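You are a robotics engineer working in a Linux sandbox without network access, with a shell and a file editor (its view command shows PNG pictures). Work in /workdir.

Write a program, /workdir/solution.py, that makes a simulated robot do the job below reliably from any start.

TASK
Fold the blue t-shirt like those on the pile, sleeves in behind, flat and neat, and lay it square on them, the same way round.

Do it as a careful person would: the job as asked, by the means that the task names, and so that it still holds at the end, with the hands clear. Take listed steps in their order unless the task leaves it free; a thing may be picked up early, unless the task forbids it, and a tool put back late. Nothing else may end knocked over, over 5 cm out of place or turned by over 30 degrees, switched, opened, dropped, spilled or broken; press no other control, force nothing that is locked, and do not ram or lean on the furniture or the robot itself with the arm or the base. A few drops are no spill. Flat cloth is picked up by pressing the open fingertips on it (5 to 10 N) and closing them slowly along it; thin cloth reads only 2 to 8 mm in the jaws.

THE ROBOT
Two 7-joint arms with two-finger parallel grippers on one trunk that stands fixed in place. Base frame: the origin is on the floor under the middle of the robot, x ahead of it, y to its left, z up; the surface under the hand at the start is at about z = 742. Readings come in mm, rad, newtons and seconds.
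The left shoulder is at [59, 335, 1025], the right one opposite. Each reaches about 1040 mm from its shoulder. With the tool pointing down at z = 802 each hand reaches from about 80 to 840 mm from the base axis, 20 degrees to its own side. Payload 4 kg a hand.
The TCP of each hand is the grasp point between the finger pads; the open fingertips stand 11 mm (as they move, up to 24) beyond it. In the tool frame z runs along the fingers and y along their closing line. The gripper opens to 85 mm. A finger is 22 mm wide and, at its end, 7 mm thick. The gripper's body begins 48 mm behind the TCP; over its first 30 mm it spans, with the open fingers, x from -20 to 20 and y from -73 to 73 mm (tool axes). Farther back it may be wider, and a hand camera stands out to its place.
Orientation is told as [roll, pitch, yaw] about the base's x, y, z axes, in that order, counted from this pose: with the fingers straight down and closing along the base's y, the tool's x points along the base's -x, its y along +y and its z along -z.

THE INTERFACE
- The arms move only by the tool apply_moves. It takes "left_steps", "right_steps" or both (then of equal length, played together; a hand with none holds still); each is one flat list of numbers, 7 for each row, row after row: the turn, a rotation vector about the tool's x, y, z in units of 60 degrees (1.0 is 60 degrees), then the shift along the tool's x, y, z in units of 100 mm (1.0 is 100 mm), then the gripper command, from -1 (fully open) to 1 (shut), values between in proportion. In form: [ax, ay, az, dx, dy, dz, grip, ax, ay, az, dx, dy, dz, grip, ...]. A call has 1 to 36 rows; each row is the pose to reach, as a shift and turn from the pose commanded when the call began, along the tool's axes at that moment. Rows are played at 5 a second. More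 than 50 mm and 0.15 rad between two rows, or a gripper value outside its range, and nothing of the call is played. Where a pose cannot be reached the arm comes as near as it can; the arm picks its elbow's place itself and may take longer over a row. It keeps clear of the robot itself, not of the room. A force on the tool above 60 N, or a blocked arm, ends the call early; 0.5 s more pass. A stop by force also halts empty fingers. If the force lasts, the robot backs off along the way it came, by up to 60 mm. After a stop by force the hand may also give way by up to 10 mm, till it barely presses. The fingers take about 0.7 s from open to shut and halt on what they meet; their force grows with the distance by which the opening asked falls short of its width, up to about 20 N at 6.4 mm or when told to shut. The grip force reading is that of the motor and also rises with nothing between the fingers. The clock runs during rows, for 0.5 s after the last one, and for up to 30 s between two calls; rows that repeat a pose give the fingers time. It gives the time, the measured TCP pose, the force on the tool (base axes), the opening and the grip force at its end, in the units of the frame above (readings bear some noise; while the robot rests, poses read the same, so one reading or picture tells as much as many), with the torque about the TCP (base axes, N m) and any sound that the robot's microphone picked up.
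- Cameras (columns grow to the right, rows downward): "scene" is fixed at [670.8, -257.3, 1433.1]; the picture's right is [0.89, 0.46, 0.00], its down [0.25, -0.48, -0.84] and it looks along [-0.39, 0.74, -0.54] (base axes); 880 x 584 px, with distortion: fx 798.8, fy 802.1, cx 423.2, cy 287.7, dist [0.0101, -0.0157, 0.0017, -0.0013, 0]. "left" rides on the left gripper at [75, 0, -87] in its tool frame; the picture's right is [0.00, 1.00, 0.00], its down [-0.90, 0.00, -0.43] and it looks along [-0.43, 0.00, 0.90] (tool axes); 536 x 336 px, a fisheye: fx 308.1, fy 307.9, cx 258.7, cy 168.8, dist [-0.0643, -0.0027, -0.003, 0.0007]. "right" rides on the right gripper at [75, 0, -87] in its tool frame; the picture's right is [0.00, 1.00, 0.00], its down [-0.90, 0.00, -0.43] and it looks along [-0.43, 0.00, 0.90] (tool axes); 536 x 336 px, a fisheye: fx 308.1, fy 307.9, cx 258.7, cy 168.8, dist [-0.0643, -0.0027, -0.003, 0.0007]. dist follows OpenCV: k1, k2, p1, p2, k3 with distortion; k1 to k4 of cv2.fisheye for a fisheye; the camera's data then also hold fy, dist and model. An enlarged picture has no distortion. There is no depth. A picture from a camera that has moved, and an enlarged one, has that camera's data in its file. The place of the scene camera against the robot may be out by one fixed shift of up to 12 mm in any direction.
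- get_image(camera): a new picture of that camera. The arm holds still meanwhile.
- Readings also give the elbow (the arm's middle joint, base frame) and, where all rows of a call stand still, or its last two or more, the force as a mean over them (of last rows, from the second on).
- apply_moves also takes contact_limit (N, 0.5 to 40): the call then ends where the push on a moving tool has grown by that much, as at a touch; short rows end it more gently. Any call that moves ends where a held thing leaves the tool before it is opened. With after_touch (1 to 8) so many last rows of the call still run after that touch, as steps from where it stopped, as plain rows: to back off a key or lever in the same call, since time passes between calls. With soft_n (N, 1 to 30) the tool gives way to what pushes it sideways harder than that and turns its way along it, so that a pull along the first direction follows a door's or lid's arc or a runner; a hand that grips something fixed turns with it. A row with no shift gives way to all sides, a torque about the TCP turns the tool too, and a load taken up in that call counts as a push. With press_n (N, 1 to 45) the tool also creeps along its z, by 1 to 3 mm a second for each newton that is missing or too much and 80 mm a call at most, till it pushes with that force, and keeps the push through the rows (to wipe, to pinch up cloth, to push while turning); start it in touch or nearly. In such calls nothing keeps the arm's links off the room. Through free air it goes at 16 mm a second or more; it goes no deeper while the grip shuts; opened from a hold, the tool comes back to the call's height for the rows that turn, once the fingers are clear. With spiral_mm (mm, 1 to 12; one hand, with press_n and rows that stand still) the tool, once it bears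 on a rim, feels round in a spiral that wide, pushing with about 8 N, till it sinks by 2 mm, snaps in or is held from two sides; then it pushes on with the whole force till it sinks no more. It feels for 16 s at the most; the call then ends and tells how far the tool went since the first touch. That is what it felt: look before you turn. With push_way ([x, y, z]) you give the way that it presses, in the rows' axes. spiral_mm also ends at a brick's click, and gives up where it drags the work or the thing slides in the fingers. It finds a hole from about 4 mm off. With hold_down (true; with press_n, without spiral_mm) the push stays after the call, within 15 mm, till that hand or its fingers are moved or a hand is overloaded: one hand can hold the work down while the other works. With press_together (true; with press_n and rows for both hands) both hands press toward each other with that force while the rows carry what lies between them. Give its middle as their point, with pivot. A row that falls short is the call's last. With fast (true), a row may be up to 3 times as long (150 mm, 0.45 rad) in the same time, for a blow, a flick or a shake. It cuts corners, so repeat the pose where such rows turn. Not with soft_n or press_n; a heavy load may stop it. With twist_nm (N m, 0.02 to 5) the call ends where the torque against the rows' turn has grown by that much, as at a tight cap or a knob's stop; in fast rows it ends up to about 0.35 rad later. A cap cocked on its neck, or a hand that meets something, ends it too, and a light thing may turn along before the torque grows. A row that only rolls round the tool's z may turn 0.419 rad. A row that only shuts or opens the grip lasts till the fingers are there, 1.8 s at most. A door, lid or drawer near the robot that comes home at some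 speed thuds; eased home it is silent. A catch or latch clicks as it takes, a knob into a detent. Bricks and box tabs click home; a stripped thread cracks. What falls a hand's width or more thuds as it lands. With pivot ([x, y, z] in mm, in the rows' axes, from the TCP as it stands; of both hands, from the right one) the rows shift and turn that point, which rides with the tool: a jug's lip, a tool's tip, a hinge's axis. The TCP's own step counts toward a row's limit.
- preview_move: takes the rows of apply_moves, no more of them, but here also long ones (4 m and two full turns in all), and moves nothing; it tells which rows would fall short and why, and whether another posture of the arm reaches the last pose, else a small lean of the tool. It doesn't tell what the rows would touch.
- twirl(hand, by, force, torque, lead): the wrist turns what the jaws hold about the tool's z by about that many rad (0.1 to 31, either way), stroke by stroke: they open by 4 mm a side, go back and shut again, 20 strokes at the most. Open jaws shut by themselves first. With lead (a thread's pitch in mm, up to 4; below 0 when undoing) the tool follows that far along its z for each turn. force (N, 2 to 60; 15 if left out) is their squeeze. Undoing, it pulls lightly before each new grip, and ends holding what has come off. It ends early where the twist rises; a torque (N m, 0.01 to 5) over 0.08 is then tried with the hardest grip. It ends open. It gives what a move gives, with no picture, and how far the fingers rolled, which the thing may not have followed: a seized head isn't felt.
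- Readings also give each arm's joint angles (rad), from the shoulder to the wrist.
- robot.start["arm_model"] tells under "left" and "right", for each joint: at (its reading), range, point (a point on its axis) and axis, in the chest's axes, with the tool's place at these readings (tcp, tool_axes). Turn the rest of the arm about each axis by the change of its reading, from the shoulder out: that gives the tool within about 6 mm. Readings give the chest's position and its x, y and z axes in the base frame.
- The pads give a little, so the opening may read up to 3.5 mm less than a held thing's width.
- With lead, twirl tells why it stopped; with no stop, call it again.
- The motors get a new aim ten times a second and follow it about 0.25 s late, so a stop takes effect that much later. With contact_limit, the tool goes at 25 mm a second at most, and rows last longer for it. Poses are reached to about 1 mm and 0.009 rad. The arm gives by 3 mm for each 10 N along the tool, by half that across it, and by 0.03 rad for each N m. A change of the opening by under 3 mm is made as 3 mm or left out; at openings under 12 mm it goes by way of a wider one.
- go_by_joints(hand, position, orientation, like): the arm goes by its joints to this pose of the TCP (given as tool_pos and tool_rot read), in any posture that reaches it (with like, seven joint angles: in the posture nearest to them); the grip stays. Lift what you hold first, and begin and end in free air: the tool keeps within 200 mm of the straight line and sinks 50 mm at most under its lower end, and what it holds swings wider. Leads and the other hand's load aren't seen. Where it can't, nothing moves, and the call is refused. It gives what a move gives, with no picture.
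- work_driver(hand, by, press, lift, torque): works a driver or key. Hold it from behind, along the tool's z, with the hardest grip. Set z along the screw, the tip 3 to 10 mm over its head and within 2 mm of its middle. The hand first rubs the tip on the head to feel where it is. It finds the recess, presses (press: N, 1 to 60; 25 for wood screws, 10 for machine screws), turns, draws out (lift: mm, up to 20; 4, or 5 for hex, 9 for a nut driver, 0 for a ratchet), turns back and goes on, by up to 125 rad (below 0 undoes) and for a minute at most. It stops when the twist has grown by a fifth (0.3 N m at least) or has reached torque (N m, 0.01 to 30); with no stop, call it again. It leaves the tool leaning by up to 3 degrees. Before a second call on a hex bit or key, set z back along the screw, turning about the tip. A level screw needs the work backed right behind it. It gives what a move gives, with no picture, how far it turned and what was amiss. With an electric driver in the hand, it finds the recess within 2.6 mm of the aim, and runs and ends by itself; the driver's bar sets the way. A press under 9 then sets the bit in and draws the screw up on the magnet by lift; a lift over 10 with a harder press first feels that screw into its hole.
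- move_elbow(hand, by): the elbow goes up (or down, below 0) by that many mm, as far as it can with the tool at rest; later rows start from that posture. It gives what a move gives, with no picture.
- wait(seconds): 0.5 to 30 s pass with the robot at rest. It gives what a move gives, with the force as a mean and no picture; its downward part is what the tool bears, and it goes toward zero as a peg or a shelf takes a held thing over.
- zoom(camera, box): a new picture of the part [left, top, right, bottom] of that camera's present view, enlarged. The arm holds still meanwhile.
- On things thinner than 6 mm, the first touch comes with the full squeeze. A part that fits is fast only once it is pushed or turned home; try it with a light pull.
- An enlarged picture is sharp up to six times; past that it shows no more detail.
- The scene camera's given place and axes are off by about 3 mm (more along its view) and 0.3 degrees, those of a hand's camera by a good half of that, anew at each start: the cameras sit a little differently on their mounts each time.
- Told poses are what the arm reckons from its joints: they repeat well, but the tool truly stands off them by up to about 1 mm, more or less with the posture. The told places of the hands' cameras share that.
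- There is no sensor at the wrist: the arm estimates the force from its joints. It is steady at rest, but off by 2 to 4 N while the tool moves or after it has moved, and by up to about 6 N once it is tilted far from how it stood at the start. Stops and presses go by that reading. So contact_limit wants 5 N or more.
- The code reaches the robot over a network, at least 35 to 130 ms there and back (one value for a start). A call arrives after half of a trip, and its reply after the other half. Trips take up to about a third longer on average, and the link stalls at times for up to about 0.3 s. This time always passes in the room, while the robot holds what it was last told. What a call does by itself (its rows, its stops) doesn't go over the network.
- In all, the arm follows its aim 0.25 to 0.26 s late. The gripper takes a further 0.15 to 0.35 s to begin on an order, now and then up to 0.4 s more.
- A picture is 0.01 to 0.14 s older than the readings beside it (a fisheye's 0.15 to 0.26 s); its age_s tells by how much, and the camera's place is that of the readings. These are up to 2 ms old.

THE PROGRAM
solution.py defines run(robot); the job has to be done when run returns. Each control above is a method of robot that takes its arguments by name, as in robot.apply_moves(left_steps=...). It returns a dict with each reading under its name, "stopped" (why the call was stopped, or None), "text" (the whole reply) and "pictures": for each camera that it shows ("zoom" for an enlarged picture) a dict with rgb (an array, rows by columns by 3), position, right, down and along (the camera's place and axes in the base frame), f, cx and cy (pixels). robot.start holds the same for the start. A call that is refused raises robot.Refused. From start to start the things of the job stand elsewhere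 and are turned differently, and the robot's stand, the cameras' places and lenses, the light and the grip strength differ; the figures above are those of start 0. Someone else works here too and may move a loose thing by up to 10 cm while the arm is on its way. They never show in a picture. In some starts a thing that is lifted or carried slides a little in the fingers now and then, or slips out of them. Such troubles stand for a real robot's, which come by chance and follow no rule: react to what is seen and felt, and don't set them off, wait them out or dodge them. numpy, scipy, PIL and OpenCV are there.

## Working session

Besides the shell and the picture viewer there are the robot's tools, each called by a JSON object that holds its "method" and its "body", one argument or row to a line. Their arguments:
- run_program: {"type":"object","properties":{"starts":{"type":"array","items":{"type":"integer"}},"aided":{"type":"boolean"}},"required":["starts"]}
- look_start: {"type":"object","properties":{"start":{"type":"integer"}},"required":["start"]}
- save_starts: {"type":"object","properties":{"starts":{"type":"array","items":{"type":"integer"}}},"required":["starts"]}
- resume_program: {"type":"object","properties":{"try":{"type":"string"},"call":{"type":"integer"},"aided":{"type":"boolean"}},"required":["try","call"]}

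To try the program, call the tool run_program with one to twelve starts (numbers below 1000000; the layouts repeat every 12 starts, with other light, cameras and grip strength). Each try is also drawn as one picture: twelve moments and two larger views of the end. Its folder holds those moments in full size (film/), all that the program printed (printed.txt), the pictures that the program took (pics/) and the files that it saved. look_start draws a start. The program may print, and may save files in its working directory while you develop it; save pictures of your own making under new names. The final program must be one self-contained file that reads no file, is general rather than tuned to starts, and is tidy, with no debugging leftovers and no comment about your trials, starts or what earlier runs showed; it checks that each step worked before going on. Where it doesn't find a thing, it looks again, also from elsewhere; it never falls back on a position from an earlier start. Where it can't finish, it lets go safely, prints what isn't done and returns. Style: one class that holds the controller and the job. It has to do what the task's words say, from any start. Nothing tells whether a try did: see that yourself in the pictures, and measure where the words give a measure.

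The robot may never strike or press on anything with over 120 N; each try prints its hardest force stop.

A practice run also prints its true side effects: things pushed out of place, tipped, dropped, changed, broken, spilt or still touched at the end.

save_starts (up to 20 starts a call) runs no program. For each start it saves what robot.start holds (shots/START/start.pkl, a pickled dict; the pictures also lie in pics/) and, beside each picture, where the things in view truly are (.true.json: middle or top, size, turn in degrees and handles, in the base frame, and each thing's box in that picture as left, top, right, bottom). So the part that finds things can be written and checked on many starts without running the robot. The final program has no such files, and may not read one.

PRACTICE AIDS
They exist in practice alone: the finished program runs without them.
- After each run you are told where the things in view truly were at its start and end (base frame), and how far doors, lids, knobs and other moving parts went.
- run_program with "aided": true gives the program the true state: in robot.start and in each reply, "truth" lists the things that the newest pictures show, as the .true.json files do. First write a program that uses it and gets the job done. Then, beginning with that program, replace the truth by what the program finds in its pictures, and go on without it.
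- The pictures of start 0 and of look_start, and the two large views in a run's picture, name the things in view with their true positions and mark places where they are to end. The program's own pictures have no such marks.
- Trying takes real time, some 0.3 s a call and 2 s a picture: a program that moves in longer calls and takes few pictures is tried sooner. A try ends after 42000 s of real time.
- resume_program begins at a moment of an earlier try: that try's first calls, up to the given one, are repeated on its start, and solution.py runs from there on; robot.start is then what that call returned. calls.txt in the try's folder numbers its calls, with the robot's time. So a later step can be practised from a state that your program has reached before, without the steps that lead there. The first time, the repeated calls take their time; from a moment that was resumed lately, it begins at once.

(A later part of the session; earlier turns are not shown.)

```bash
cd /workdir; sed -n 1,420p dev/core.py
```

```text
"""Spreads the loose t-shirt, folds it like those on the pile and lays it on them.

Lengths are in mm and angles in degrees, in the base frame. A hand's pose is the vector
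[x, y, z of the fingertips, heading of its camera side, lean towards x, lean towards y, gap].
"""
import cv2
import numpy as np
from scipy.ndimage import binary_fill_holes, map_coordinates
from scipy.optimize import minimize
from scipy.spatial.distance import cdist
from scipy.spatial.transform import Rotation

TABLE = 742.0
HANDS = ("left", "right")
SIDE = {"left": 1, "right": -1}
OTHER = {"left": "right", "right": "left"}
DOWN = np.diag([-1.0, 1.0, -1.0])
UPPER_ARM, FOREARM, HAND = 421.0, 314.0, 334.0
OPEN = 85.0
LANE = 820.0
INSET = 55.0  # how far inside its long edges the folded strip is pinched
CORNERS = np.array([(1, 1), (1, -1), (-1, -1), (-1, 1)])

# The top view of the table: the place of its first cell and the size of a cell.
ORIGIN, CELL = np.array([100.0, -1400.0]), 2.5
GRID = ORIGIN + CELL * np.stack(np.mgrid[:440, :1120], -1)

# Half the outline of the spread shirt: from the hem towards the collar, and to one side.
HEM, ARMPIT, CUFF, SLEEVE, SHOULDER, COLLAR = np.array(
    [(0, 230), (372, 230), (385, 290), (536, 357), (595, 230), (640, 80)], float)
HALF = np.array([HEM, ARMPIT, CUFF, SLEEVE, SHOULDER, COLLAR, (620, 0)])
EMBLEM = np.array([450.0, 0.0])
OUTLINE = np.vstack([HALF, HALF[-2::-1] * [1, -1]])


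def unit(v):
    return np.asarray(v, float) / (np.linalg.norm(v) + 1e-9)


def way(angle):
    return np.array([np.cos(np.radians(angle)), np.sin(np.radians(angle))])


def bearing(v):
    return np.degrees(np.arctan2(v[1], v[0]))


def wrap(angle, period=360):
    return (angle + period / 2) % period - period / 2


def axes(angle):
    """Rows: the direction `angle` and the one to its left."""
    return np.array([way(angle), way(angle + 90)])


def pose(xy=None, z=None, heading=None, lean=None, gap=None):
    """A pose in which whatever is left out stays as it was."""
    xy, lean = ((None, None) if v is None else v for v in (xy, lean))
    return np.array([*xy, z, heading, *lean, gap], float)


def finger_length(gap):
    """How far the fingertips stand beyond the TCP."""
    return np.sqrt(57.15 ** 2 - (gap / 2 - 5) ** 2) - 32.4


def fingers_for(lean):
    """The direction of the fingers at one or more leans."""
    size = np.radians(np.linalg.norm(lean, axis=-1, keepdims=True))
    return np.concatenate([np.radians(lean) * np.sinc(size / np.pi), -np.cos(size)], -1)


def disc(radius):
    size = 2 * round(radius / CELL) + 1
    return cv2.getStructuringElement(cv2.MORPH_ELLIPSE, (size, size))


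def grown(mask, radius):
    change = cv2.dilate if radius > 0 else cv2.erode
    return change(mask.astype(np.uint8), disc(abs(radius))) > 0


def blobs(mask, least=2500):
    """The connected parts of a top view that cover `least` square mm, largest first."""
    count, labels, stats, _ = cv2.connectedComponentsWithStats(mask.astype(np.uint8))
    order = sorted(range(1, count), key=lambda i: -stats[i, cv2.CC_STAT_AREA])
    return [labels == i for i in order if stats[i, cv2.CC_STAT_AREA] * CELL ** 2 > least]


def area(mask):
    return mask.sum() * CELL ** 2


def rim(mask):
    found, _ = cv2.findContours(mask.astype(np.uint8), cv2.RETR_EXTERNAL, cv2.CHAIN_APPROX_NONE)
    return ORIGIN + CELL * max(found, key=len)[:, 0, ::-1]


def drawn(polygon):
    cells = np.round((polygon - ORIGIN) / CELL)[:, ::-1].astype(np.int32)
    return cv2.fillPoly(np.zeros(GRID.shape[:2], np.uint8), [cells], 1) > 0


def box(centre, angle, size):
    return drawn(centre + CORNERS * size / 2 @ axes(angle))


def depth_in(mask):
    """A function that tells how far points lie inside a shape; outside it is negative."""
    inside, outside = (cv2.distanceTransform(m.astype(np.uint8), cv2.DIST_L2, 5) for m in (mask, ~mask))
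    field = CELL * (inside - outside)
    return lambda points: map_coordinates(field, ((points - ORIGIN) / CELL).T, order=1, mode="nearest")


def descend(cost, start, step, rounds):
    simplex = np.vstack([start, start + np.diag(step)])
    return minimize(cost, start, method="Nelder-Mead",
                    options={"initial_simplex": simplex, "maxiter": rounds, "xatol": 0.2, "fatol": 1e-3})


def rectangle(mask, about):
    """Centre, angle (within 45 degrees of `about`) and size of the rectangle round a shape."""
    points = rim(mask)
    angle = about + wrap(cv2.minAreaRect(points.astype(np.float32))[2] - about, 90)
    local = points @ axes(angle).T
    return (local.min(0) + local.max(0)) / 2 @ axes(angle), angle, np.ptp(local, axis=0)


def corner(mask, point):
    """Where to pinch the corner of a shape at `point`, and the bearing of its inside."""
    points = GRID[mask]
    inward = unit(points[np.linalg.norm(points - point, axis=1) < 45].mean(0) - point)
    return point + 13 * inward, bearing(inward)


def top_view(picture, z):
    """A fisheye picture as seen from above at height z, and which cells of that it shows."""
    rgb = picture["rgb"]
    rays = np.dstack([GRID, np.full(GRID.shape[:2], z)]) - picture["position"]
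    x, y, depth = (rays.astype(np.float32) @ np.float32(picture[k]) for k in ("right", "down", "along"))
    radius = np.hypot(x, y) + 1e-6
    angle = np.arctan2(radius, depth)
    scale = angle * np.polyval(np.float32([*picture["dist"][::-1], 1]), angle ** 2) / radius
    column = np.float32(np.where(angle < 1.2, picture["cx"] + picture["f"] * x * scale, -9))
    row = np.float32(picture["cy"] + picture["fy"] * y * scale)
    fingers = (rgb.max(2) < 70) & ~is_blue(rgb)
    fingers[:int(0.58 * len(rgb))] = False
    fingers = cv2.morphologyEx(fingers.astype(np.uint8), cv2.MORPH_OPEN, np.ones((5, 5)))
    fingers = cv2.morphologyEx(fingers, cv2.MORPH_CLOSE, np.ones((11, 11)))
    clear = 255 - 255 * cv2.dilate(fingers, np.ones((9, 9)))
    return (cv2.remap(rgb, column, row, cv2.INTER_LINEAR).astype(np.float32),
            cv2.remap(clear, column, row, cv2.INTER_LINEAR) == 255)


def is_blue(rgb):
    red, _, blue = np.moveaxis(np.float32(rgb), -1, 0)
    return blue - red > 0.06 * (blue + red) + 4


def print_in(rgb, seen):
    """The yellow and the pale cells of a top view, judged against the table and the cloth in it."""
    red, green, blue = np.moveaxis(rgb, -1, 0)
    cloth = seen & is_blue(rgb)
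    bright = seen & ~cloth & (green > 90) & (green > 0.7 * red)
    if not cloth.any() or not bright.any():
        return cloth & False, cloth & False
    yellow = bright & (blue < 0.8 * np.median(blue[bright] / green[bright]) * green)
    return yellow, seen & ~yellow & (red > 1.4 * np.median(red[cloth]) + 30)


def read_print(ring, pale):
    """The middle of the ring and, from the line of text below it, the bearing of the collar; or None."""
    found = blobs(ring, 2300)
    if not found:
        return None
    centre = GRID[found[0]].mean(0)
    text = GRID[pale] - centre
    text = text[np.abs(np.linalg.norm(text, axis=1) - 85) < 40]
    for _ in range(2):
        if len(text) * CELL ** 2 < 1200:
            return None
        along, across = np.linalg.svd(text - text.mean(0), full_matrices=False)[2]
        text = text[np.abs(text @ across - np.median(text @ across)) < 22]
    if np.ptp(text @ along) < 140:
        return None
    return centre, bearing(-across * np.sign(text.mean(0) @ across))


class Trouble(Exception):
    """A step did not work out; the job goes on from a fresh look."""


class Folder:
    def __init__(self, robot):
        self.robot = robot
        self.reading = robot.start
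        chest = np.array(robot.start["chest position"])
        self.shoulder = {h: chest + [60, 330 * SIDE[h], 0] for h in HANDS}
        self.pose, self.frame = {}, {}
        self.table = np.ones(GRID.shape[:2], bool)
        self.near = 200.0
        self.middle = 0.0
        self.chance = np.random.default_rng(0)
        self.size, self.top = np.array([350.0, 275.0]), TABLE + 35

    # ------------------------------------------------------------------ moving

    def arm_line(self, hand, point, fingers):
        """Elbow and wrist of an arm with its fingertips at `point`, and whether it can stand so."""
        wrist = point - HAND * fingers - self.shoulder[hand]
        span, level = np.linalg.norm(wrist, axis=-1), np.hypot(wrist[..., 0], wrist[..., 1])
        bend = (span ** 2 + FOREARM ** 2 - UPPER_ARM ** 2) / (2 * span * FOREARM)
        rise = np.arctan2(wrist[..., 2], level) - np.arccos(np.clip(bend, -1, 1))
        forearm = np.stack([*(wrist[..., :2].T * np.cos(rise) / level), np.sin(rise)], -1)
        good = (span > 290) & (span < 712) & (level > 150) & (np.sum(forearm * fingers, axis=-1) > -0.28)
        wrist = wrist + self.shoulder[hand]
        return wrist - FOREARM * forearm, wrist, good

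    def lean_to_reach(self, hand, point, lean, towards, most=100):
        """The nearest lean to `lean`, changed in the direction `towards`, that reaches the point."""
        leans = lean + np.array(sorted(np.arange(-45.0, most), key=abs))[:, None] * towards
        good = self.arm_line(hand, point, fingers_for(leans))[2]
        return leans[np.argmax(good)] if good.any() else None

    def arm_points(self, hand, p):
        """Points along the middle of an arm, from its post to its hand and camera."""
        fingers = fingers_for(p[4:6])
        elbow, wrist, _ = self.arm_line(hand, p[:3], fingers)
        camera = p[:3] - 110 * fingers + [*(60 * way(p[3])), 0]
        joints = [self.shoulder[hand] - [0, 0, 280], self.shoulder[hand], elbow, wrist, p[:3] - 90 * fingers, camera]
        return np.vstack([np.linspace(a, b, 7) for a, b in zip(joints, joints[1:])])

    def outward(self, hand, xy):
        return unit(xy[:2] - self.shoulder[hand][:2])

    def tool_frame(self, hand, p):
        lean = self.lean_to_reach(hand, p[:3], p[4:6], self.outward(hand, p))
        if lean is None:
            raise Trouble(f"the {hand} hand cannot reach {np.round(p[:3])}")
        turn = (Rotation.from_rotvec([lean[1], -lean[0], 0], degrees=True)
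                * Rotation.from_euler("z", p[3] + 180, degrees=True)).as_matrix() @ DOWN
        return p[:3] - finger_length(p[6]) * turn[:, 2], turn

    def take_pose_from_reading(self, hand, gap):
        tcp = np.array(self.reading[hand + "_tool_pos"])
        turn = Rotation.from_euler("xyz", self.reading[hand + "_tool_rot"]).as_matrix() @ DOWN
        lean = unit(turn[:2, 2]) * np.degrees(np.arccos(np.clip(-turn[2, 2], -1, 1)))
        upright = Rotation.from_rotvec([-lean[1], lean[0], 0], degrees=True).as_matrix() @ turn
        out = bearing(self.outward(hand, tcp))
        heading = out + wrap(bearing(upright[:, 0]) - out)
        self.frame[hand] = tcp, turn
        self.pose[hand] = np.array([*(tcp + finger_length(gap) * turn[:, 2]), heading, *lean, gap])

    def rows_for(self, start, end, speed, least):
        """Tool frames and gaps, at even times, along the straight way between poses."""
        def at(share):
            poses = {h: start[h] + share * (end[h] - start[h]) for h in start}
            return {h: (*self.tool_frame(h, p), p[6]) for h, p in poses.items()}

        shares = np.linspace(0, 1, 13)
        samples = [at(share) for share in shares]
        effort = np.cumsum([0] + [
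            max(max(np.linalg.norm(a[h][0] - b[h][0]) / speed,
                    Rotation.from_matrix(a[h][1].T @ b[h][1]).magnitude() / 1.1, 1e-3) for h in a)
            for a, b in zip(samples, samples[1:])])
        count = max(least, int(np.ceil(5 * effort[-1] - 0.1)))
        return [at(s) for s in np.interp(np.arange(1, count + 1) / count * effort[-1], effort, shares)]

    def move(self, *legs, speed=400.0, **options):
        """Plays legs, each {hand: pose} with an optional "speed" and least number of "rows".

        Returns whether all of it was played.
        """
        now = {h: self.pose[h] for h in HANDS if any(h in leg for leg in legs)}
        rows = []
        for leg in legs:
            goal = {h: np.where(np.isnan(leg.get(h, pose())), p, leg.get(h, p)) for h, p in now.items()}
            rows += self.rows_for(now, goal, leg.get("speed", speed), leg.get("rows", 1))
            now = goal
        if all(np.allclose(now[h], self.pose[h]) for h in now) and len(rows) == 1:
            return True
        for first in range(0, len(rows), 36):
            steps = dict(options)
            for hand in now:
                tcps, turns, gaps = map(np.array, zip(*(row[hand] for row in rows[first:first + 36])))
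                tcp, turn = self.frame[hand]
                turned = Rotation.from_matrix([np.eye(3), *(turn.T @ turns)])
                if (np.linalg.norm(np.diff([tcp, *tcps], axis=0), axis=1).max() > 49
                        or (turned[:-1].inv() * turned[1:]).magnitude().max() > 0.145):
                    steps["fast"] = True
                steps[hand + "_steps"] = np.c_[turned[1:].as_rotvec(degrees=True) / 60, (tcps - tcp) @ turn / 100,
                                               np.clip(1 - 2 * gaps / OPEN, -1, 1)].ravel().tolist()
                self.frame[hand] = tcps[-1], turns[-1]
            self.reading = self.robot.apply_moves(**steps)
            if self.reading["stopped"] or any("reach" in key for key in self.reading):
                for hand in now:
                    self.take_pose_from_reading(hand, rows[first][hand][2])
                return False
        self.pose.update(now)
        return True

    def carry(self, hands, *legs, **options):
        """A move in which these hands must keep hold of the cloth."""
        if not self.move(*legs, **options):
            raise Trouble("a move with the shirt in hand was cut short")
        if not all(self.holds(h) for h in hands):
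            raise Trouble("the shirt slipped out of the fingers")

    def holds(self, hand):
        return self.reading[hand + "_width"] > 0.7

    def lookout(self, y, depth=330.0):
        """A pose whose camera sees, clear of the fingers, the table around `depth` behind its near edge."""
        x = self.near + depth
        stand = min(x - 60, 520)
        return pose((stand, y), 1290, 0, (12.5 + bearing((680, x - stand - 35)), 0), OPEN)

    def lookouts(self, shift=0.0):
        """A leg to poses from which the two hands between them see the table's whole depth."""
        y = self.middle + shift
        return {"left": self.lookout(y + 190, 205), "right": self.lookout(y - 190, 560)}

    def out_of_the_way(self, hand, y):
        """A leg that takes a hand, if it is free, to its own side of the place y."""
        idle = self.pose[hand][6] > 10 and SIDE[hand] * (self.pose[hand][1] - y) < 380
        return {hand: self.lookout(y + SIDE[hand] * 420)} if idle else {}

    def take_up_posture(self, hand):
        """Goes by the joints to the lookout, with the elbow up and the wrist in mid range."""
        tcp, turn = self.tool_frame(hand, self.lookouts()[hand])
        self.reading = self.robot.go_by_joints(
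            hand=hand, position=tcp.tolist(), like=[0.25, 0.2, 0.0, 0.9, 0.0, 1.7, 0.0],
            orientation=Rotation.from_matrix(turn @ DOWN).as_euler("xyz").tolist())
        self.take_pose_from_reading(hand, self.reading[hand + "_width"])

    def touching_poses(self, hand, xy, heading, z, give, turn):
        """Poses with both fingertips level at height z, closing across `heading`, each with its awkwardness."""
        out, sizes, found = bearing(self.outward(hand, xy)), np.arange(-48.0, 49, 4), []
        for skew in np.linspace(-give, give, 7) if give else (0,):
            for own in out + wrap(heading + skew + np.array([0, 180]) - out):
                twist = max(abs(own - out), abs(own + turn))
                if twist < 163:
                    good = self.arm_line(hand, np.array([*xy, z + 15]), fingers_for(sizes[:, None] * way(own)))[2]
                    found += sorted(((abs(size) + 25 * (skew / max(give, 1)) ** 2 + 0.3 * max(twist - 90, 0),
                                      pose(xy, z + 11 * np.sin(np.radians(abs(size))), own, size * way(own)))
                                     for size in sizes[good]), key=lambda f: f[0])[:7]
        return sorted(found, key=lambda f: f[0])[:70]

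    def touching(self, places, z=TABLE, give=70, turn=0.0):
        """The easiest poses in which hands touch their places, each (xy, heading), clear of each other.

        The headings may be off by `give`; `turn` is what the hands will turn by later. None if there are none.
        """
        choices = [self.touching_poses(h, *p, z, give, turn) for h, p in places.items()]
        if not all(choices):
            return None
        if len(places) == 1:
            return {h: choices[0][0][1] for h in places}
        first, second = (np.array([self.arm_points(h, p) for _, p in c]) for h, c in zip(places, choices))
        gaps = cdist(np.vstack(first), np.vstack(second)).reshape(*first.shape[:2], *second.shape[:2]).min(axis=(1, 3))
        cost = np.add.outer(*([c for c, _ in choice] for choice in choices)) + np.maximum(175 - gaps, 0)
        best = np.unravel_index(np.argmin(cost), cost.shape)
        return {h: c[i][1] for h, c, i in zip(places, choices, best)} if gaps[best] > 115 else None

    def pinch(self, places, gap=40.0, over=70.0):
        """Presses the open fingertips on the cloth at these poses and shuts them along it."""
        if places is None:
            raise Trouble("the cloth is out of reach")
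        low = {h: p[2] - 0.5 for h, p in places.items()}
        above = {h: pose(p[:2], p[2] + over, p[3], p[4:6], gap) for h, p in places.items()}
        for hand, p in places.items():
            above = {**self.out_of_the_way(OTHER[hand], p[1]), **above}
        if not self.move(above, {**{h: pose(z=z + 9) for h, z in low.items()}, "speed": 250},
                         {**{h: pose(z=z) for h, z in low.items()}, "rows": 2}):
            raise Trouble("the fingers did not get down to the cloth")
        for _ in range(8):
            push = {h: self.reading[h + "_wrist_force"][2] for h in places}
            wrong = {h: f for h, f in push.items() if not 4 < f < 15}
            if not wrong:
                break
            self.move({h: pose(z=self.pose[h][2] + np.clip(0.35 * (f - 8), -3, 8)) for h, f in wrong.items()})
        self.move({h: pose(gap=gap / 2) for h in places}, {h: pose(gap=0) for h in places},
                  {**{h: pose(z=self.pose[h][2] + 10) for h in places}, "rows": 2})
        if not all(self.holds(h) for h in places):
            raise Trouble("a pinch came up empty")

    def let_go(self, hands, away=(0, 0)):
        """Opens the fingers, brushes by `away` over the pinched ridge and goes to the lookouts."""
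        self.move({h: pose(gap=26) for h in hands},
                  {**{h: pose(self.pose[h][:2] + away, self.pose[h][2] + 2) for h in hands}, "speed": 100},
                  {h: pose(z=max(self.pose[h][2], TABLE + 150)) for h in hands},
                  self.lookouts())

    def recover(self):
        """Puts down whatever is held, well on the table, and brings the arms back to their usual posture."""
        for hand in HANDS:
            self.take_pose_from_reading(hand, self.pose[hand][6])
        holding = [h for h in HANDS if self.pose[h][6] < 10 and self.holds(h)]
        self.move({h: pose(z=max(self.pose[h][2], TABLE + 400), gap=None if h in holding else OPEN) for h in HANDS})
        if holding:
            shift = self.middle - np.mean([self.pose[h][1] for h in holding])
            self.move({**self.out_of_the_way(OTHER[holding[0]], self.middle),
                       **{h: pose((self.near + 300, self.pose[h][1] + shift), lean=(0, 0)) for h in holding}},
                      {h: pose(z=TABLE + 100) for h in holding}, {h: pose(gap=OPEN) for h in holding},
                      {h: pose(z=TABLE + 400) for h in holding})
        self.stand_back()

    def stand_back(self, shift=0.0):
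        """Goes to the lookouts, and unwinds an arm that has got twisted."""
        arrived = self.move(self.lookouts(shift))
        for hand in HANDS:
            if not arrived or (np.abs(self.reading[hand + "_joint angles"])[[0, 2, 4]] > (2.0, 1.3, 1.6)).any():
                self.take_up_posture(hand)

    # ------------------------------------------------------------------ seeing

    def picture(self, hand):
        return self.robot.get_image(camera=hand)["pictures"][hand]
```

```bash
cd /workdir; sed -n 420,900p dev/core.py
```

```text
    def cloth_in(self, pictures, z=TABLE + 3):
        """The cells that every picture which shows them shows as cloth, and the yellow and pale ones of them."""
        views = [top_view(p, z) for p in pictures]
        ring, pale = np.any([print_in(*view) for view in views], axis=0)
        cloth = np.any([seen for _, seen in views], axis=0) & self.table
        for rgb, seen in views:
            cloth &= is_blue(rgb) | ~seen
        cloth = grown(grown(cloth, -3), 3)
        ring = grown(grown(ring & grown(cloth, 30), -4), 4)
        cloth = binary_fill_holes(grown(grown(cloth | ring, 8), -8))
        return cloth, ring, pale & grown(cloth, -12)

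    def find_table(self, pictures):
        """The table is the large plain surface ahead; its sides are taken to run along x and y."""
        views = [top_view(p, TABLE) for p in pictures]
        ahead = box((550, 0), 0, (350, 400))
        plain = np.zeros_like(ahead)
        for rgb, seen in views:
            tint = rgb / (rgb.sum(2, keepdims=True) + 1)
            sample = ahead & seen & ~is_blue(rgb)
            plain |= (seen & (np.abs(tint - np.median(tint[sample], axis=0)).sum(2) < 0.07)
                      & (rgb.sum(2) > 0.5 * np.median(rgb[sample].sum(1))))
        top = blobs(grown(grown(plain, -15), 15))[0]
        rows, columns = (np.flatnonzero(n > 0.3 * n.max()) for n in (top.sum(1), top.sum(0)))
        (self.near, self.right), (self.far, self.left) = GRID[rows[0], columns[0]], GRID[rows[-1], columns[-1]]
        self.table = np.zeros_like(top)
        self.table[:rows[-1], columns[0] - 4:columns[-1] + 5] = True

    def fit_pile(self, cloth, starts, free_size=False, tolerance=7):
        """Lays the pile's rectangle on the edges of the cloth, passing over whatever lies against it."""
        depth, along = depth_in(cloth), np.linspace(-0.4, 0.4, 12)[:, None]
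        edges = np.vstack([along * [1, 0] + [0, 0.5], along * [1, 0] - [0, 0.5], along * [0, 1] - [0.5, 0],
                           [(0.5, 0.26), (0.5, -0.26)] * 3])

        def cost(p):
            d = depth(p[:2] + edges * (p[3:] if free_size else self.size) @ axes(p[2]))
            return np.mean(np.where(d < 0, -d, np.minimum(d, 12)))

        rough = min((descend(cost, np.r_[s, self.size][:3 + 2 * free_size], [20, 20, 6, 8, 8][:3 + 2 * free_size], 60)
                     for s in starts), key=lambda r: r.fun)
        best = descend(cost, rough.x, np.full(len(rough.x), 4.0), 200)
        if best.fun > tolerance:
            raise Trouble("the pile is not in view")
        self.pile, self.pile_angle = best.x[:2], best.x[2]
        if free_size:
            self.size = best.x[3:]

    def find_pile(self, pictures):
        """The pile is the rectangle of cloth with the print near its middle."""
        cloth, ring, _ = self.cloth_in(pictures, self.top)
        centres = [GRID[b].mean(0) for b in blobs(grown(ring, 10), 2000)]
        if not centres:
            raise Trouble("the pile is not in view")
        self.fit_pile(cloth, [(*c, a) for c in centres for a in (-30, 0, 30)], tolerance=11)

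    def over_pile(self, shift=0.0):
        """A picture from straight above the pile."""
        hand = "left" if self.pile[1] > 0 else "right"
        x, y = np.clip(self.pile[0] + 20, 470, 600), self.pile[1] + shift
        self.move({hand: pose((x, y), 1310, 0, (21 + (self.pile[0] + 20 - x) / 12, 0), OPEN),
                   **self.out_of_the_way(OTHER[hand], y)})
        return self.picture(hand)

    def measure_pile(self):
        """Height, size and place of the pile, from two views of it."""
        pictures = [self.over_pile(shift) for shift in (-90, 90)]
        self.find_pile(pictures)
        inside = box(self.pile, self.pile_angle, self.size - 50)

        def mismatch(z):
            (a, seen_a), (b, seen_b) = (top_view(p, z) for p in pictures)
            return np.abs(a - b)[inside & seen_a & seen_b].mean()

        rough = min(TABLE + np.arange(10, 100, 10), key=mismatch)
        self.top = min(rough + np.arange(-6, 7, 3), key=mismatch)
        self.fit_pile(self.cloth_in(pictures, self.top)[0], [(*self.pile, self.pile_angle)], free_size=True)

    def locate_pile(self):
        """Brings the pile's place up to date, and searches for it if it has gone from there."""
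        cloth = self.cloth_in([self.over_pile()], self.top)[0]
        shifts = [(0, 0), *(70 * way(a) for a in range(0, 360, 60))]
        try:
            self.fit_pile(cloth, [(*(self.pile + s), self.pile_angle) for s in shifts], tolerance=9)
        except Trouble:
            self.survey()

    def survey(self):
        """Finds the table and the pile, looking from further places until it has them."""
        pictures = []
        for leg in (self.lookouts(-self.middle), {h: self.lookout(600 * SIDE[h]) for h in HANDS},
                    {"left": self.lookout(200, 560), "right": self.lookout(-200, 205)}):
            self.move(leg)
            pictures += [self.picture(h) for h in HANDS]
            self.find_table(pictures)
            try:
                self.find_pile(pictures)
                return self.measure_pile()
            except Trouble:
                continue
        raise Trouble("the pile is nowhere to be seen")

    def pile_shadow(self, pictures):
        """The cells of the table that the pile covers or hides."""
        corners = self.pile + CORNERS * (self.size + 24) / 2 @ axes(self.pile_angle)
        behind = [p["position"][:2] + (corners - p["position"][:2]) * (p["position"][2] - TABLE) / (p["position"][2] - self.top)
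                  for p in pictures]
        return drawn(cv2.convexHull(np.float32(np.vstack([corners, *behind])))[:, 0])

    def see_shirt(self, hands=HANDS):
        """The loose shirt's shape on the table, whether any of its ring shows, and its print if all of that does."""
        pictures = [self.picture(h) for h in hands]
        cloth, ring, pale = self.cloth_in(pictures)
        found = blobs(cloth & ~self.pile_shadow(pictures))
        if not found:
            raise Trouble("the shirt is not in view")
        return found[0], area(ring & found[0]) > 800, read_print(ring & found[0], pale & found[0])

    def find_shirt(self):
        """Like see_shirt, but from the lookouts, and from further places if it is not in view there."""
        for shift in (0, 300, -300):
            self.stand_back(np.clip(self.middle + shift, -400, 400) - self.middle)
            try:
                return self.see_shirt()
            except Trouble:
                continue
        raise Trouble("the shirt is nowhere to be seen")

    def fit_outline(self, shape, emblem):
        """Lays the shirt's outline on a shape: middle of the hem, bearing of the collar, share covered."""
        points, waist, spot = rim(shape)[::4], np.array([340.0, 0.0]), np.array([650.0, 0.0])
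        depth = depth_in(drawn(OUTLINE - waist + spot))
        centre = points.mean(0)

        def cost(p):
            d = depth((points - p[:2]) @ axes(p[2]).T + spot)
            astray = 0 if emblem is None else np.linalg.norm((emblem[0] - p[:2]) @ axes(p[2]).T + waist - EMBLEM)
            return np.mean(np.log1p((d / 12) ** 2) + np.maximum(-d - 10, 0) / 12) + astray / 100

        step = [25, 25, 5]
        angles = range(0, 360, 20) if emblem is None else emblem[1] + np.arange(-30, 31, 15)
        rough = sorted((descend(cost, np.array([*centre, a]), step, 25) for a in angles), key=lambda r: r.fun)
        best = min((descend(cost, r.x, step, 100) for r in rough[:4]), key=lambda r: r.fun).x
        hem, angle = best[:2] - waist[0] * way(best[2]), wrap(best[2])
        placed = drawn(hem + OUTLINE @ axes(angle))
        return hem, angle, (placed & shape).sum() / (placed | shape).sum()

    # ------------------------------------------------------------------ making room

    def within_reach(self, pile, angle):
        """Whether both hands get to where they hold the shirt when its collar comes down on the pile."""
        holds = pile + np.array([(self.size[0] / 2, SIDE[h] * (self.size[1] / 2 - INSET)) for h in HANDS]) @ axes(angle)
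        return all(np.linalg.norm([*xy, self.top + self.size[0]] - self.shoulder[h]) < 945 for h, xy in zip(HANDS, holds))

    def half_width(self, angle):
        return np.abs(axes(angle)[:, 1]) @ self.size / 2

    def plan_room(self, shape):
        """Chooses where the pile stands meanwhile, and where beside it the shirt is folded."""
        self.side = 1 if GRID[shape][:, 1].mean() > self.pile[1] else -1
        edge = self.left if self.side > 0 else -self.right
        self.home = self.pile, self.pile_angle
        plans = []
        for pile, angle in [self.home] + [(np.array([x, y]), 0.0) for x in (self.pile[0], max(self.near + 170, 440))
                                          for y in np.arange(self.right + 130, self.left - 129, 10)]:
            middle = max(self.side * pile[1] + self.half_width(angle) + 345, min(40, edge - 340))
            if self.within_reach(pile, angle):
                shift = np.abs(pile - self.pile)
                cramped = 4 * max(middle - 240, 0) + 10 * max(middle + 340 - edge, 0)
                plans.append((shift.sum() + 150 * np.count_nonzero(shift) + cramped, middle, pile, angle))
        if not plans:
            raise Trouble("there is no room to spread the shirt")
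        _, middle, *self.station = min(plans, key=lambda p: p[0])
        self.middle = self.side * middle

    def push_pile(self, goal, angle, close=15.0):
        """Slides the pile to a place by pushing its sides with the open fingers."""
        for _ in range(6):
            missing = (goal - self.pile) @ axes(angle).T
            if np.abs(missing).max() < close and abs(self.pile_angle - angle) < close:
                return
            k = int(np.argmax(np.abs(missing)))
            along = axes(angle)[k] * np.sign(missing[k])
            skew = np.radians(abs(self.pile_angle - angle))
            start = self.pile - along * (self.size[k] / 2 / np.cos(skew) + 46 * np.tan(skew) + 35)
            end = self.pile + along * (abs(missing[k]) - self.size[k] / 2 - 10)
            hand = "left" if start[1] + end[1] > 0 else "right"
            touch = self.touching({hand: (start, bearing(along))}, give=0)
            if touch is None:
                raise Trouble("the pile is out of reach")
            heading, lean = touch[hand][3], touch[hand][4:6]
            self.move({**self.out_of_the_way(OTHER[hand], SIDE[hand] * min(SIDE[hand] * start[1], SIDE[hand] * end[1])),
                       hand: pose(start, self.top + 140, heading, lean if lean.any() else 12 * along, OPEN)},
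                      {hand: pose(z=self.top + 15)})
            if self.move({hand: pose(z=TABLE + 10)}, contact_limit=10):
                self.move({hand: pose(end), "speed": 120}, {hand: pose(end - 25 * along), "speed": 120})
                self.pile, self.pile_angle = self.pile + along * abs(missing[k]), angle
            self.move({hand: pose(z=self.top + 150)})
            self.locate_pile()
        raise Trouble("the pile does not slide into place")

    # ------------------------------------------------------------------ spreading

    def lane(self, hand):
        """From which y to which a hand can trail the shirt towards its own side."""
        edge = self.pile[1] + self.side * self.half_width(self.pile_angle)
        low, high = sorted(SIDE[hand] * np.array([edge, self.left if self.side > 0 else self.right]))
        start = max(low + 50, -230)
        return SIDE[hand] * start, SIDE[hand] * min(start + LANE, high - 40)

    def trail(self, hand):
        """Hangs the shirt from one hand and trails it out on the table; returns the corner at its far end."""
        side, other, x = SIDE[hand], OTHER[hand], 520 + (self.near - 180) / 2
        start, end = self.lane(hand)
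        down = [{hand: pose((x, start + share * (end - start)), TABLE + 820 - 690 * share), "speed": speed}
                for share, speed in ((0.05, 130), (0.2, 270), (1, 400))]
        down[-1][other] = self.lookout(start + side * 120, x - self.near)
        self.carry([hand], {hand: pose(z=self.pose[hand][2] + 200)},
                   {hand: pose((x, start), TABLE + 820, lean=(0, 0)), other: self.lookout(start - side * 400)},
                   {"rows": 3}, *down)
        shape = self.see_shirt([other])[0]
        points = rim(shape)
        return corner(shape, points[np.argmax(np.linalg.norm(points - self.pose[hand][:2], axis=1))])

    def span(self):
        return np.linalg.norm(self.pose["left"][:3] - self.pose["right"][:3])

    def facing(self):
        """The direction across the line between the hands."""
        return wrap(bearing(self.pose["left"][:2] - self.pose["right"][:2]) - 90)

    def abreast(self, centre, z, width, angle=0.0):
        """A leg that holds the shirt's edge across the direction `angle` without twisting it."""
        turn, splay = wrap(angle - self.facing()), np.clip((300 - width) / 8, 0, 16)
        return {h: pose(centre + SIDE[h] * width / 2 * way(angle + 90), z, self.pose[h][3] + turn,
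                        -SIDE[h] * splay * way(angle + 90)) for h in HANDS}

    def stretch(self, centre, z, width, most):
        """Widens the hold until the held edge is taut; returns the width at which it just is."""
        for _ in range(12):
            pull = (self.reading["right_wrist_force"][1] - self.reading["left_wrist_force"][1]) / 2
            if pull > 3.3:
                return width - (pull - 1.5) / 0.3
            if width >= most:
                break
            width = min(width + 22, most)
            self.carry(HANDS, self.abreast(centre, z, width))
        return width

    def farthest(self, width, z):
        """How far ahead the hands can hold the shirt at height z."""
        return min(self.far - 45, *(s[0] + np.sqrt(985 ** 2 - (self.middle + SIDE[h] * width / 2 - s[1]) ** 2 - (z - s[2]) ** 2)
                                    for h, s in self.shoulder.items()))

    def hang(self, height, most=800):
        """Lifts the shirt clear of the table with both hands and pulls its upper edge taut."""
        width, z = self.span(), TABLE + height
        centre = np.array([self.farthest(width, z) - 90, self.middle])
        self.carry(HANDS, self.abreast(centre - (70, 0), TABLE + 0.6 * height, width - 50),
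                   self.abreast(centre, z, width - 25), self.abreast(centre, z, width))
        return self.stretch(centre, z, width, most)

    def lay_out(self, width, length, end, height=10):
        """Lays the hanging shirt on the table, drawing it towards the robot as far as x = end."""
        y, z = self.middle, TABLE + length + 20
        if TABLE + height < self.top + 10:
            y = self.side * max(self.side * y, self.side * self.pile[1] + self.half_width(self.pile_angle) + width / 2 + 50)
        start = min(end + length + 50, self.farthest(width, z))
        self.carry(HANDS, {**self.abreast((start, y), z, width), "speed": 200}, {"rows": 2},
                   self.abreast((start - 40, y), min(z - 50, TABLE + start - end - 70), width),
                   self.abreast((end + 55, y), TABLE + height + 30, width),
                   {**self.abreast((end, y), TABLE + height, width), "speed": 200}, speed=350)

    def lay_from_corners(self):
        """Lays out the shirt held by two neighbouring corners; their distance tells how long it hangs."""
        width = self.hang(720)
        self.lay_out(width, np.interp(width, (460, 530, 630, 690), (630, 690, 690, 560)), max(self.near + 15, 200))
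        self.let_go(HANDS)

    def take_up(self, shape):
        """Pinches an outlying bit of the crumpled shirt with the hand that has room to trail it."""
        points = rim(shape)[::3]
        outlying = np.linalg.norm(points - points.mean(0), axis=1) + self.chance.normal(0, 8, len(points))
        for hand in sorted(HANDS, key=lambda h: -SIDE[h] * np.diff(self.lane(h))[0]):
            effort = np.linalg.norm(points - self.shoulder[hand][:2], axis=1)
            point = points[np.argmax(outlying - np.maximum(np.abs(effort - 520) - 170, 0))]
            places = self.touching({hand: corner(shape, point)})
            if places:
                self.pinch(places, over=170)
                return hand
        raise Trouble("the shirt is out of reach")

    def shake_out(self, shape):
        """Finds opposite corners of the shirt by letting it hang, then a third, and lays it out from two."""
        hand = self.take_up(shape)
        other = OTHER[hand]
        for enough in (745, 650, 650, 0):
            tip = self.trail(hand)
            if np.linalg.norm([*tip[0], TABLE] - self.pose[hand][:3]) > enough:
                break
            self.move({hand: pose(z=TABLE + 60)}, {hand: pose(gap=50)}, {hand: pose(z=TABLE + 200)})
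            self.pinch(self.touching({hand: tip}))
        self.pinch(self.touching({other: tip}))
        self.lay_out(self.hang(600), 500, max(self.near + 110, 300), height=60)
        free = "left" if self.middle > 0 else "right"
        self.move({free: pose(gap=50)}, {free: pose(z=TABLE + 200)}, {free: self.lookout(self.middle + 30 * SIDE[free], 430)})
        shape = self.see_shirt([free])[0]
        points = rim(shape & (np.abs(GRID[..., 1] - self.middle) < 300))
        self.pinch(self.touching({free: corner(shape, points[np.argmax(points[:, 0])])}))
        self.lay_from_corners()

    def outline_corner(self, shape, hem, angle, own, outwards):
        """The shape's corner at the point `own` of the fitted outline, and how far it is off."""
        points = rim(shape)
        distance = np.linalg.norm(points - hem - own @ axes(angle), axis=1)
        best = np.argmax(points @ (outwards @ axes(angle)) - 0.3 * distance)
        return corner(shape, points[best]), max(distance[best] - 25, 0)

    def pair(self, left, right, **options):
        """Poses for pinching two places whose line is then turned to run across in front of the robot."""
        turn = wrap(90 - bearing(left[0] - right[0]))
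        return self.touching({"left": left, "right": right}, turn=turn, **options) if abs(turn) < 115 else None

    def best_edge(self, shape, hem, angle, face_up):
        """Poses for taking the shirt by a side or the hem, best by a side so that it comes down face up."""
        hems, sleeves = ({side: self.outline_corner(shape, hem, angle, own * [1, side], np.multiply(outwards, [1, side]))
                          for side in (1, -1)} for own, outwards in ((HEM, (-0.7, 0.7)), (SLEEVE, (0.4, 0.9))))
        centre, choices = GRID[shape].mean(0), []
        for side in (1, -1):
            for ends in ((hems[side], sleeves[side]), (sleeves[side], hems[side]), (hems[side], hems[-side])):
                (left, _), (right, _) = corners = [place for place, _ in ends]
                facing = bearing(left - right) - 90
                same_face = (centre - right) @ way(facing) > 0
                lays = (same_face != face_up) + 1.2 * (ends[1] is hems[-side]) + 2.5 * (same_face and abs(wrap(facing)) < 35)
                places = self.pair(*corners)
                if places:
                    choices.append((lays + sum(off for _, off in ends) / 70 + self.chance.normal(0, 0.15), places))
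        return min(choices, key=lambda c: c[0])[1] if choices else None

    def free_hem(self, shape):
        """Poses for taking the two ends of a straight edge that has the hem's length and square corners."""
        points = cv2.approxPolyDP(np.float32(rim(shape)), 14, True)[:, 0].astype(float)
        edges = np.roll(points, -1, axis=0) - points
        lengths = np.linalg.norm(edges, axis=1)
        turns = np.array([abs(wrap(bearing(a) - bearing(b))) for a, b in zip(edges, np.roll(edges, 1, axis=0))])
        for i in np.argsort(np.abs(lengths - 2 * HEM[1])):
            j = (i + 1) % len(points)
            if (abs(lengths[i] - 2 * HEM[1] + 10) < 45 and min(lengths[i - 1], lengths[j]) > 90
                    and np.abs(turns[[i, j]] - 90).max() < 25):
                ends = sorted((corner(shape, points[k]) for k in (i, j)), key=lambda c: -c[0][1])
                return self.pair(*ends) or self.pair(*ends[::-1])
        return None

    def fold_line(self, shape, origin, angle, offset, inset=12):
        """Points just inside the ends of a line across a shape, `offset` to the left of `origin`."""
        local = (GRID[shape] - origin) @ axes(angle).T
        along = local[np.abs(local[:, 1] - offset) < 12, 0]
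        if not len(along):
            raise Trouble("the shirt is not where it was laid")
        return [origin + np.array([d, offset]) @ axes(angle) for d in (along.min() + inset, along.max() - inset)]

    def first_fold(self, shape, emblem, hem, angle):
        """Poses for pinching the nearer long fold line at the hem and the shoulder, if both lie open."""
        side, depth = 1 if way(angle + 90)[0] < 0 else -1, depth_in(shape)
        offset = self.size[1] / 2 + 5
        shoulder = self.fold_line(shape, *emblem, side * offset)[1]
        edge = np.vstack([np.linspace((0, 30), HEM, 10), np.linspace(HEM, (180, HEM[1]), 10)])
        edge = (edge - (12, offset)) * (1, side)
        best = min((descend(lambda p: np.minimum(np.abs(depth(p[:2] + edge @ axes(p[2]))), 30).mean(),
                            np.r_[hem + (12, side * offset) @ axes(angle), angle + turn], [15, 15, 5], 150)
                    for turn in (-12, 0, 12)), key=lambda r: r.fun)
        self.note("part", best.x, best.fun, shoulder, (shoulder - emblem[0]) @ way(emblem[1]))
        if best.fun > 11 or not 115 < (shoulder - emblem[0]) @ way(emblem[1]) < 200:
            return None
        bottom = best.x[:2] + (12 - depth(best.x[None, :2])) * way(best.x[2])
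        return self.pair(*[(bottom, best.x[2]), (shoulder, emblem[1])][::-side], give=20)

    def spread(self):
        """Lays the shirt out again and again until it lies flat and face up; returns where its first fold is taken."""
        lays = misfits = 0
        for _ in range(14):
            shape, face_up, emblem = self.find_shirt()
            hem, angle, fit = self.fit_outline(shape, emblem)
            places = fit > 0.74 and emblem and self.first_fold(shape, emblem, hem, angle)
            if places:
                return places
            misfits += fit < 0.72
            places = self.best_edge(shape, hem, angle, face_up) if fit > 0.72 else self.free_hem(shape)
            if places and lays < 5 and misfits < 3:
                lays += 1
                self.pinch(places)
                self.lay_from_corners()
            else:
                lays = misfits = 0
                self.shake_out(shape)
        raise Trouble("the shirt does not come to lie flat")

    # ------------------------------------------------------------------ folding

    def tuck_near_side(self, places):
        """Hangs the shirt from a long fold line and lays it down on the side that hangs in front."""
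        self.pinch(places, gap=32)
        self.lay_out(self.hang(540, most=SHOULDER[0] + 15), 500, max(self.near + 35, 355))
        self.let_go(HANDS, away=(-30, 0))

    def tuck_far_side(self):
        """Raises the far fold line like a page, so that the side hangs behind it, and lays it back."""
        shape, _, emblem = self.see_shirt()
        points = rim(shape)
        edge = points[(points[:, 0] < np.percentile(points[:, 0], 3) + 40) & (np.abs(points[:, 1] - self.middle) < 250)]
        slope, x = np.polyfit(edge[:, 1] - self.middle, edge[:, 0], 1)
        angle = bearing((slope, 1))
        ends = self.fold_line(shape, np.array([x, self.middle]), angle, -(self.size[1] + 5))
        self.pinch(self.pair((ends[1], angle), (ends[0], angle), give=20), gap=32)
        centre, across, width = np.mean(ends, axis=0), way(angle - 90), self.span() + 5
        self.carry(HANDS, self.abreast(centre - 215 * across, TABLE + 232, width, angle - 90), {"rows": 3},
                   self.abreast(centre - 35 * across, TABLE + 48, width, angle - 90),
                   {**self.abreast(centre - 8 * across, TABLE + 14, width, angle - 90), "speed": 120}, speed=220)
        self.let_go(HANDS, away=30 * across)

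    def lay_on_pile(self):
        """Takes the strip where it is to be folded across, so that the hem hangs behind, and lays it down."""
        self.locate_pile()
        self.push_pile(*self.station, close=30)
        self.move(self.lookouts())
        shape, _, emblem = self.see_shirt()
        if emblem is None:
            raise Trouble("the print does not show on the folded strip")
        centre, angle, size = rectangle(shape, emblem[1])
        length = self.size[0] + 15
        fold = centre + (size[0] / 2 - length) * way(angle)
        right, left = self.fold_line(shape, fold, angle + 90, 0, INSET)
        places = {"left": (left, angle + 90), "right": (right, angle + 90)}
        poses = (self.touching(places, TABLE + 3, give, self.pile_angle - angle) for give in (25, 50))
        self.pinch(next(filter(None, poses), None), gap=36)
        width, along, z = self.span() + 2, way(self.pile_angle), self.top + length + 25
        lifted = np.array([max(fold[0], 540), 0.5 * (fold[1] + 0.6 * length * way(angle)[1])])
        end = self.pile - (self.size[0] / 2 - 8) * along
        start = end + (length + 5) * along
        self.carry(HANDS, {h: pose(self.pose[h][:2] + 0.2 * length * way(angle), TABLE + 0.7 * length) for h in HANDS},
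                   *(self.abreast(lifted + share * (start - lifted), z, width, angle + min(1.5 * share, 1) * (self.pile_angle - angle))
                     for share in np.linspace(0, 1, 7)), {"rows": 5}, speed=250)
        self.carry(HANDS, self.abreast(end + 40 * along, self.top + 50, width, self.pile_angle),
                   {**self.abreast(end, self.top + 18, width, self.pile_angle), "speed": 100}, speed=200)
        self.let_go(HANDS, away=-30 * along)

    def inspect(self):
        """Measures the pile with the shirt on it."""
        pictures = [self.over_pile(shift) for shift in (-60, 60)]
        self.top += 12
        cloth, ring, pale = self.cloth_in(pictures, self.top)
        self.note("inspect", rectangle(blobs(cloth)[0], self.pile_angle), read_print(ring, pale))
        self.fit_pile(cloth, [(*self.pile, self.pile_angle)], free_size=True, tolerance=12)

    # ------------------------------------------------------------------ the job

    def note(self, *a):
        pass

    def run(self):
        for hand in HANDS:
            self.take_up_posture(hand)
        self.survey()
        self.plan_room(self.find_shirt()[0])
        if self.side * (self.station[0][1] - self.pile[1]) < 0:
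            self.push_pile(*self.station)
        for _ in range(8):
            try:
                self.tuck_near_side(self.spread())
                self.tuck_far_side()
                self.lay_on_pile()
                self.inspect()
                self.push_pile(*self.home, close=25)
                return
            except (Trouble, self.robot.Refused) as trouble:
                print(trouble)
                self.recover()


def run(robot):
    Folder(robot).run()
```

```bash
cd /workdir; cat dev/hooks.py dev/real.py dev/ed.py mk loc dev/tops.py dev/sheet.py; ls runs/009_start110 runs/009_start110/pics
```

```text
# ---- development log
import time as _time, builtins as _b
_log = open("log.txt", "w", buffering=1); _t0 = _time.time(); _n = [0]
def _p(self, *a): _b.print(f"[{_time.time()-_t0:.0f} t={self.reading['time']:.1f}]", *a, file=_log)
def _r(v):
    if isinstance(v, np.ndarray) and v.size > 20: return "mask"
    if isinstance(v, dict): return {k[0]: _r(x) for k, x in v.items()} if "rgb" not in v else "pic"
    if isinstance(v, (tuple, list)): return [_r(x) for x in v]
    if isinstance(v, np.ndarray): return [int(x) for x in v.ravel() if x == x]
    return round(float(v), 2) if isinstance(v, (float, np.floating)) else v
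def _wrap(name, after=None):
    f = getattr(Folder, name)
    def g(self, *a, **k):
        if after is None: _p(self, ">", name, *_r(a))
        try: out = f(self, *a, **k)
        except Trouble as e: _p(self, "TROUBLE in", name, e); raise
        if after: after(self, out, *a, **k)
        return out
    setattr(Folder, name, g)
def _mv(self, out, *a, **k):
    L = self.reading
    _p(self, "  mv", *(f"{h[0]}{_r(self.pose[h])} F{L[h+'_wrist_force'][1]:.0f},{L[h+'_wrist_force'][2]:.0f} w{L[h+'_width']}" for h in HANDS if any(h in l for l in a)), "" if out else ("CUT", L["stopped"], [v for k, v in L.items() if "reach" in k]), L.get("sound", ""))
_last = {}
def _pic(self, out, h): _last[h] = out
def _save(self, shape, polys=(), hands=HANDS):
    vs = [top_view(_last[h], TABLE + 3) for h in hands]; w = [s[..., None] * (1e3 if i == 0 else 1.) for i, (v, s) in enumerate(vs)]
    im = (sum(v * x for (v, s), x in zip(vs, w)) / (sum(w) + 1e-6)).astype(np.uint8)[..., ::-1].copy()
    for P, c in ((rim(shape), (0, 0, 255)), *((p, (0, 255, 0)) for p in polys)): cv2.polylines(im, [np.round((P - ORIGIN) / CELL)[:, ::-1].astype(np.int32)], True, c, 1)
    c = int((self.middle - ORIGIN[1]) / CELL); r = int((self.near - 40 - ORIGIN[0]) / CELL); im = im[r:r + 320, c - 200:c + 200][::-1, ::-1].copy()
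    cv2.putText(im, f"{self.reading['time']:.0f}", (2, 14), 0, .5, (0, 0, 255)); cv2.imwrite(f"top_{_n[0]:02d}.png", im)
def _see(self, out, hands=HANDS): _n[0] += 1; _p(self, "see", _n[0], "area", int(area(out[0]) / 1000), "ring", out[1], _r(out[2])); _save(self, out[0], hands=hands)
Folder.note = lambda self, *a: _p(self, *_r(a))
def _fit(self, out, shape, *a): _p(self, "fit", *_r(out)); _save(self, shape, [out[0] + OUTLINE @ axes(out[1])])
def _pl(self, out, *a, **k): _p(self, "pile", *_r((self.pile, self.pile_angle, self.size, self.top)))
def _plan(self, out, *a): _p(self, "plan", *_r((self.near, self.far, self.right, self.left, self.middle, self.station)))
for _k in "pinch trail shake_out hang lay_out tuck_near_side tuck_far_side lay_on_pile push_pile".split(): _wrap(_k)
for _k, _f in dict(move=_mv, picture=_pic, see_shirt=_see, fit_outline=_fit, find_pile=_pl, measure_pile=_pl, locate_pile=_pl, plan_room=_plan).items(): _wrap(_k, _f)
import os as _os
if _os.environ.get("STOP"):
    def _stop(self, *a): raise SystemExit
    setattr(Folder, _os.environ["STOP"], _stop)
for _kv in _os.environ.get("SET", "").split():
    globals()[_kv.split("=")[0]] = float(_kv.split("=")[1])
def _picture(self, hand):
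    reply = self.robot.get_image(camera=hand); _last[hand] = reply["pictures"][hand]
    for T in reply.get("truth", ()):
        if "own_corners" in T: _p(self, "  truth", {k: np.round(v).astype(int).tolist() for k, v in T.items() if k in ("own_corners", "neck", "size", "centre")})
    return _last[hand]
Folder.picture = _picture
_CAP = dict(shake_out=150, lay_from_corners=205, trail=175)
def _cap(name):
    f = getattr(Folder, name)
    def g(self, *a, **k):
        if self.reading["time"] - self.robot.start["time"] > _CAP[name] and "truth" in self.robot.start: raise KeyboardInterrupt
        return f(self, *a, **k)
    setattr(Folder, name, g)
for _k in _CAP: _cap(_k)
def run(robot):
    try: Folder(robot).run()
    except KeyboardInterrupt: print("capped")
    except Exception:
        import traceback; print(traceback.format_exc()[-600:])
import sys,glob,json,numpy as np,cv2,os
sys.path.insert(0,'/workdir/dev')
def load(f):
    p=json.load(open(f[:-4]+'.json')); p={k:np.array(v) if isinstance(v,list) else v for k,v in p.items()}; p['rgb']=cv2.imread(f)[...,::-1].copy(); return p
class Ed:
    def __init__(s,f='/workdir/dev/core.py'): s.f=f; s.s=open(f).read()
    def rep(s,a,b,n=1):
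        assert s.s.count(a)==n,(a,s.s.count(a)); s.s=s.s.replace(a,b)
    def between(s,a,b,new):
        assert s.s.count(a)==1,(a,s.s.count(a)); i=s.s.index(a); j=s.s.index(b,i+1); s.s=s.s[:i]+new+s.s[j:]
    def save(s): open(s.f,'w').write(s.s)
#!/bin/bash
cat /workdir/dev/core.py /workdir/dev/hooks.py > /workdir/dev/prog.py
#!/bin/bash
# loc "starts" [k=v...]: local runs on 2 cores
/workdir/mk; S=$1; shift; export OMP_NUM_THREADS=1 OPENBLAS_NUM_THREADS=1; cp /workdir/dev/prog.py /tmp/prog$$.py
echo $S | tr ' ' '\n' | xargs -P2 -I{} python3 /workdir/dev/sim.py {} prog=/tmp/prog$$.py "$@"
"""tops.py RUN... : rectified hand pictures of remote runs, one row each -> v/s.png"""
import sys,glob,json,numpy as np,cv2,os
sys.path.insert(0,'/workdir/dev'); import core
rows=[]; n=8
for d in sys.argv[1:]:
    ims=[]
    for f in sorted(glob.glob(f'/workdir/runs/{d}/pics/*.png')):
        b=os.path.basename(f)
        if 'zoom' in b or 'scene' in b or b.startswith('000'): continue
        p=json.load(open(f[:-4]+'.json')); p={k:np.array(v) if isinstance(v,list) else v for k,v in p.items()}; p['rgb']=cv2.imread(f)[...,::-1].copy()
        if 'dist' not in p: continue
        v,s=core.top_view(p,745.); m=core.is_blue(v)&s; c=int(np.clip(np.median(np.nonzero(m[:300,380:800])[1])+380,220,900)) if m[:300,380:800].any() else 560
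        im=cv2.resize(v[:340,c-220:c+220][::-1,::-1,::-1].astype(np.uint8),(225,174),interpolation=cv2.INTER_AREA); cv2.putText(im,b[:5],(2,12),0,.4,(0,0,255)); ims.append(im)
    ims=ims[2:][:n]
    if ims: cv2.putText(ims[0],d,(2,168),0,.4,(0,0,255)); rows.append(np.hstack(ims+[ims[0]*0]*(n-len(ims))))
cv2.imwrite('/workdir/v/s.png',np.vstack(rows))
import cv2,glob,sys,numpy as np,os
d=sys.argv[1]
if not os.path.isdir(d): d=glob.glob(f'/workdir/runs/{int(d):03d}_*')[0]
lo=int(sys.argv[2]) if len(sys.argv)>2 else 1; hi=int(sys.argv[3]) if len(sys.argv)>3 else 99999
nc=int(sys.argv[4]) if len(sys.argv)>4 else 3
W=1608//nc; H=W*336//536
ims=[]
for f in sorted(glob.glob(d+'/pics/*.png')):
    b=os.path.basename(f)
    if lo<=int(b.split('_')[0])<=hi:
        im=cv2.resize(cv2.imread(f),(W,H),interpolation=cv2.INTER_AREA); cv2.putText(im,b[:-4],(3,15),0,.5,(0,0,255),2); ims.append(im)
while len(ims)%nc: ims.append(ims[0]*0)
cv2.imwrite('/workdir/v/s.png',np.vstack([np.hstack(ims[i:i+nc]) for i in range(0,len(ims),nc)]))
runs/009_start110:
calls.txt
film
film.png
log.txt
pics
printed.txt
solution.py

runs/009_start110/pics:
000_left.json
000_left.png
000_right.json
000_right.png
000_scene.json
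000_scene.png
006_left.json
006_left.png
007_right.json
007_right.png
009_right.json
009_right.png
011_right.json
011_right.png
```

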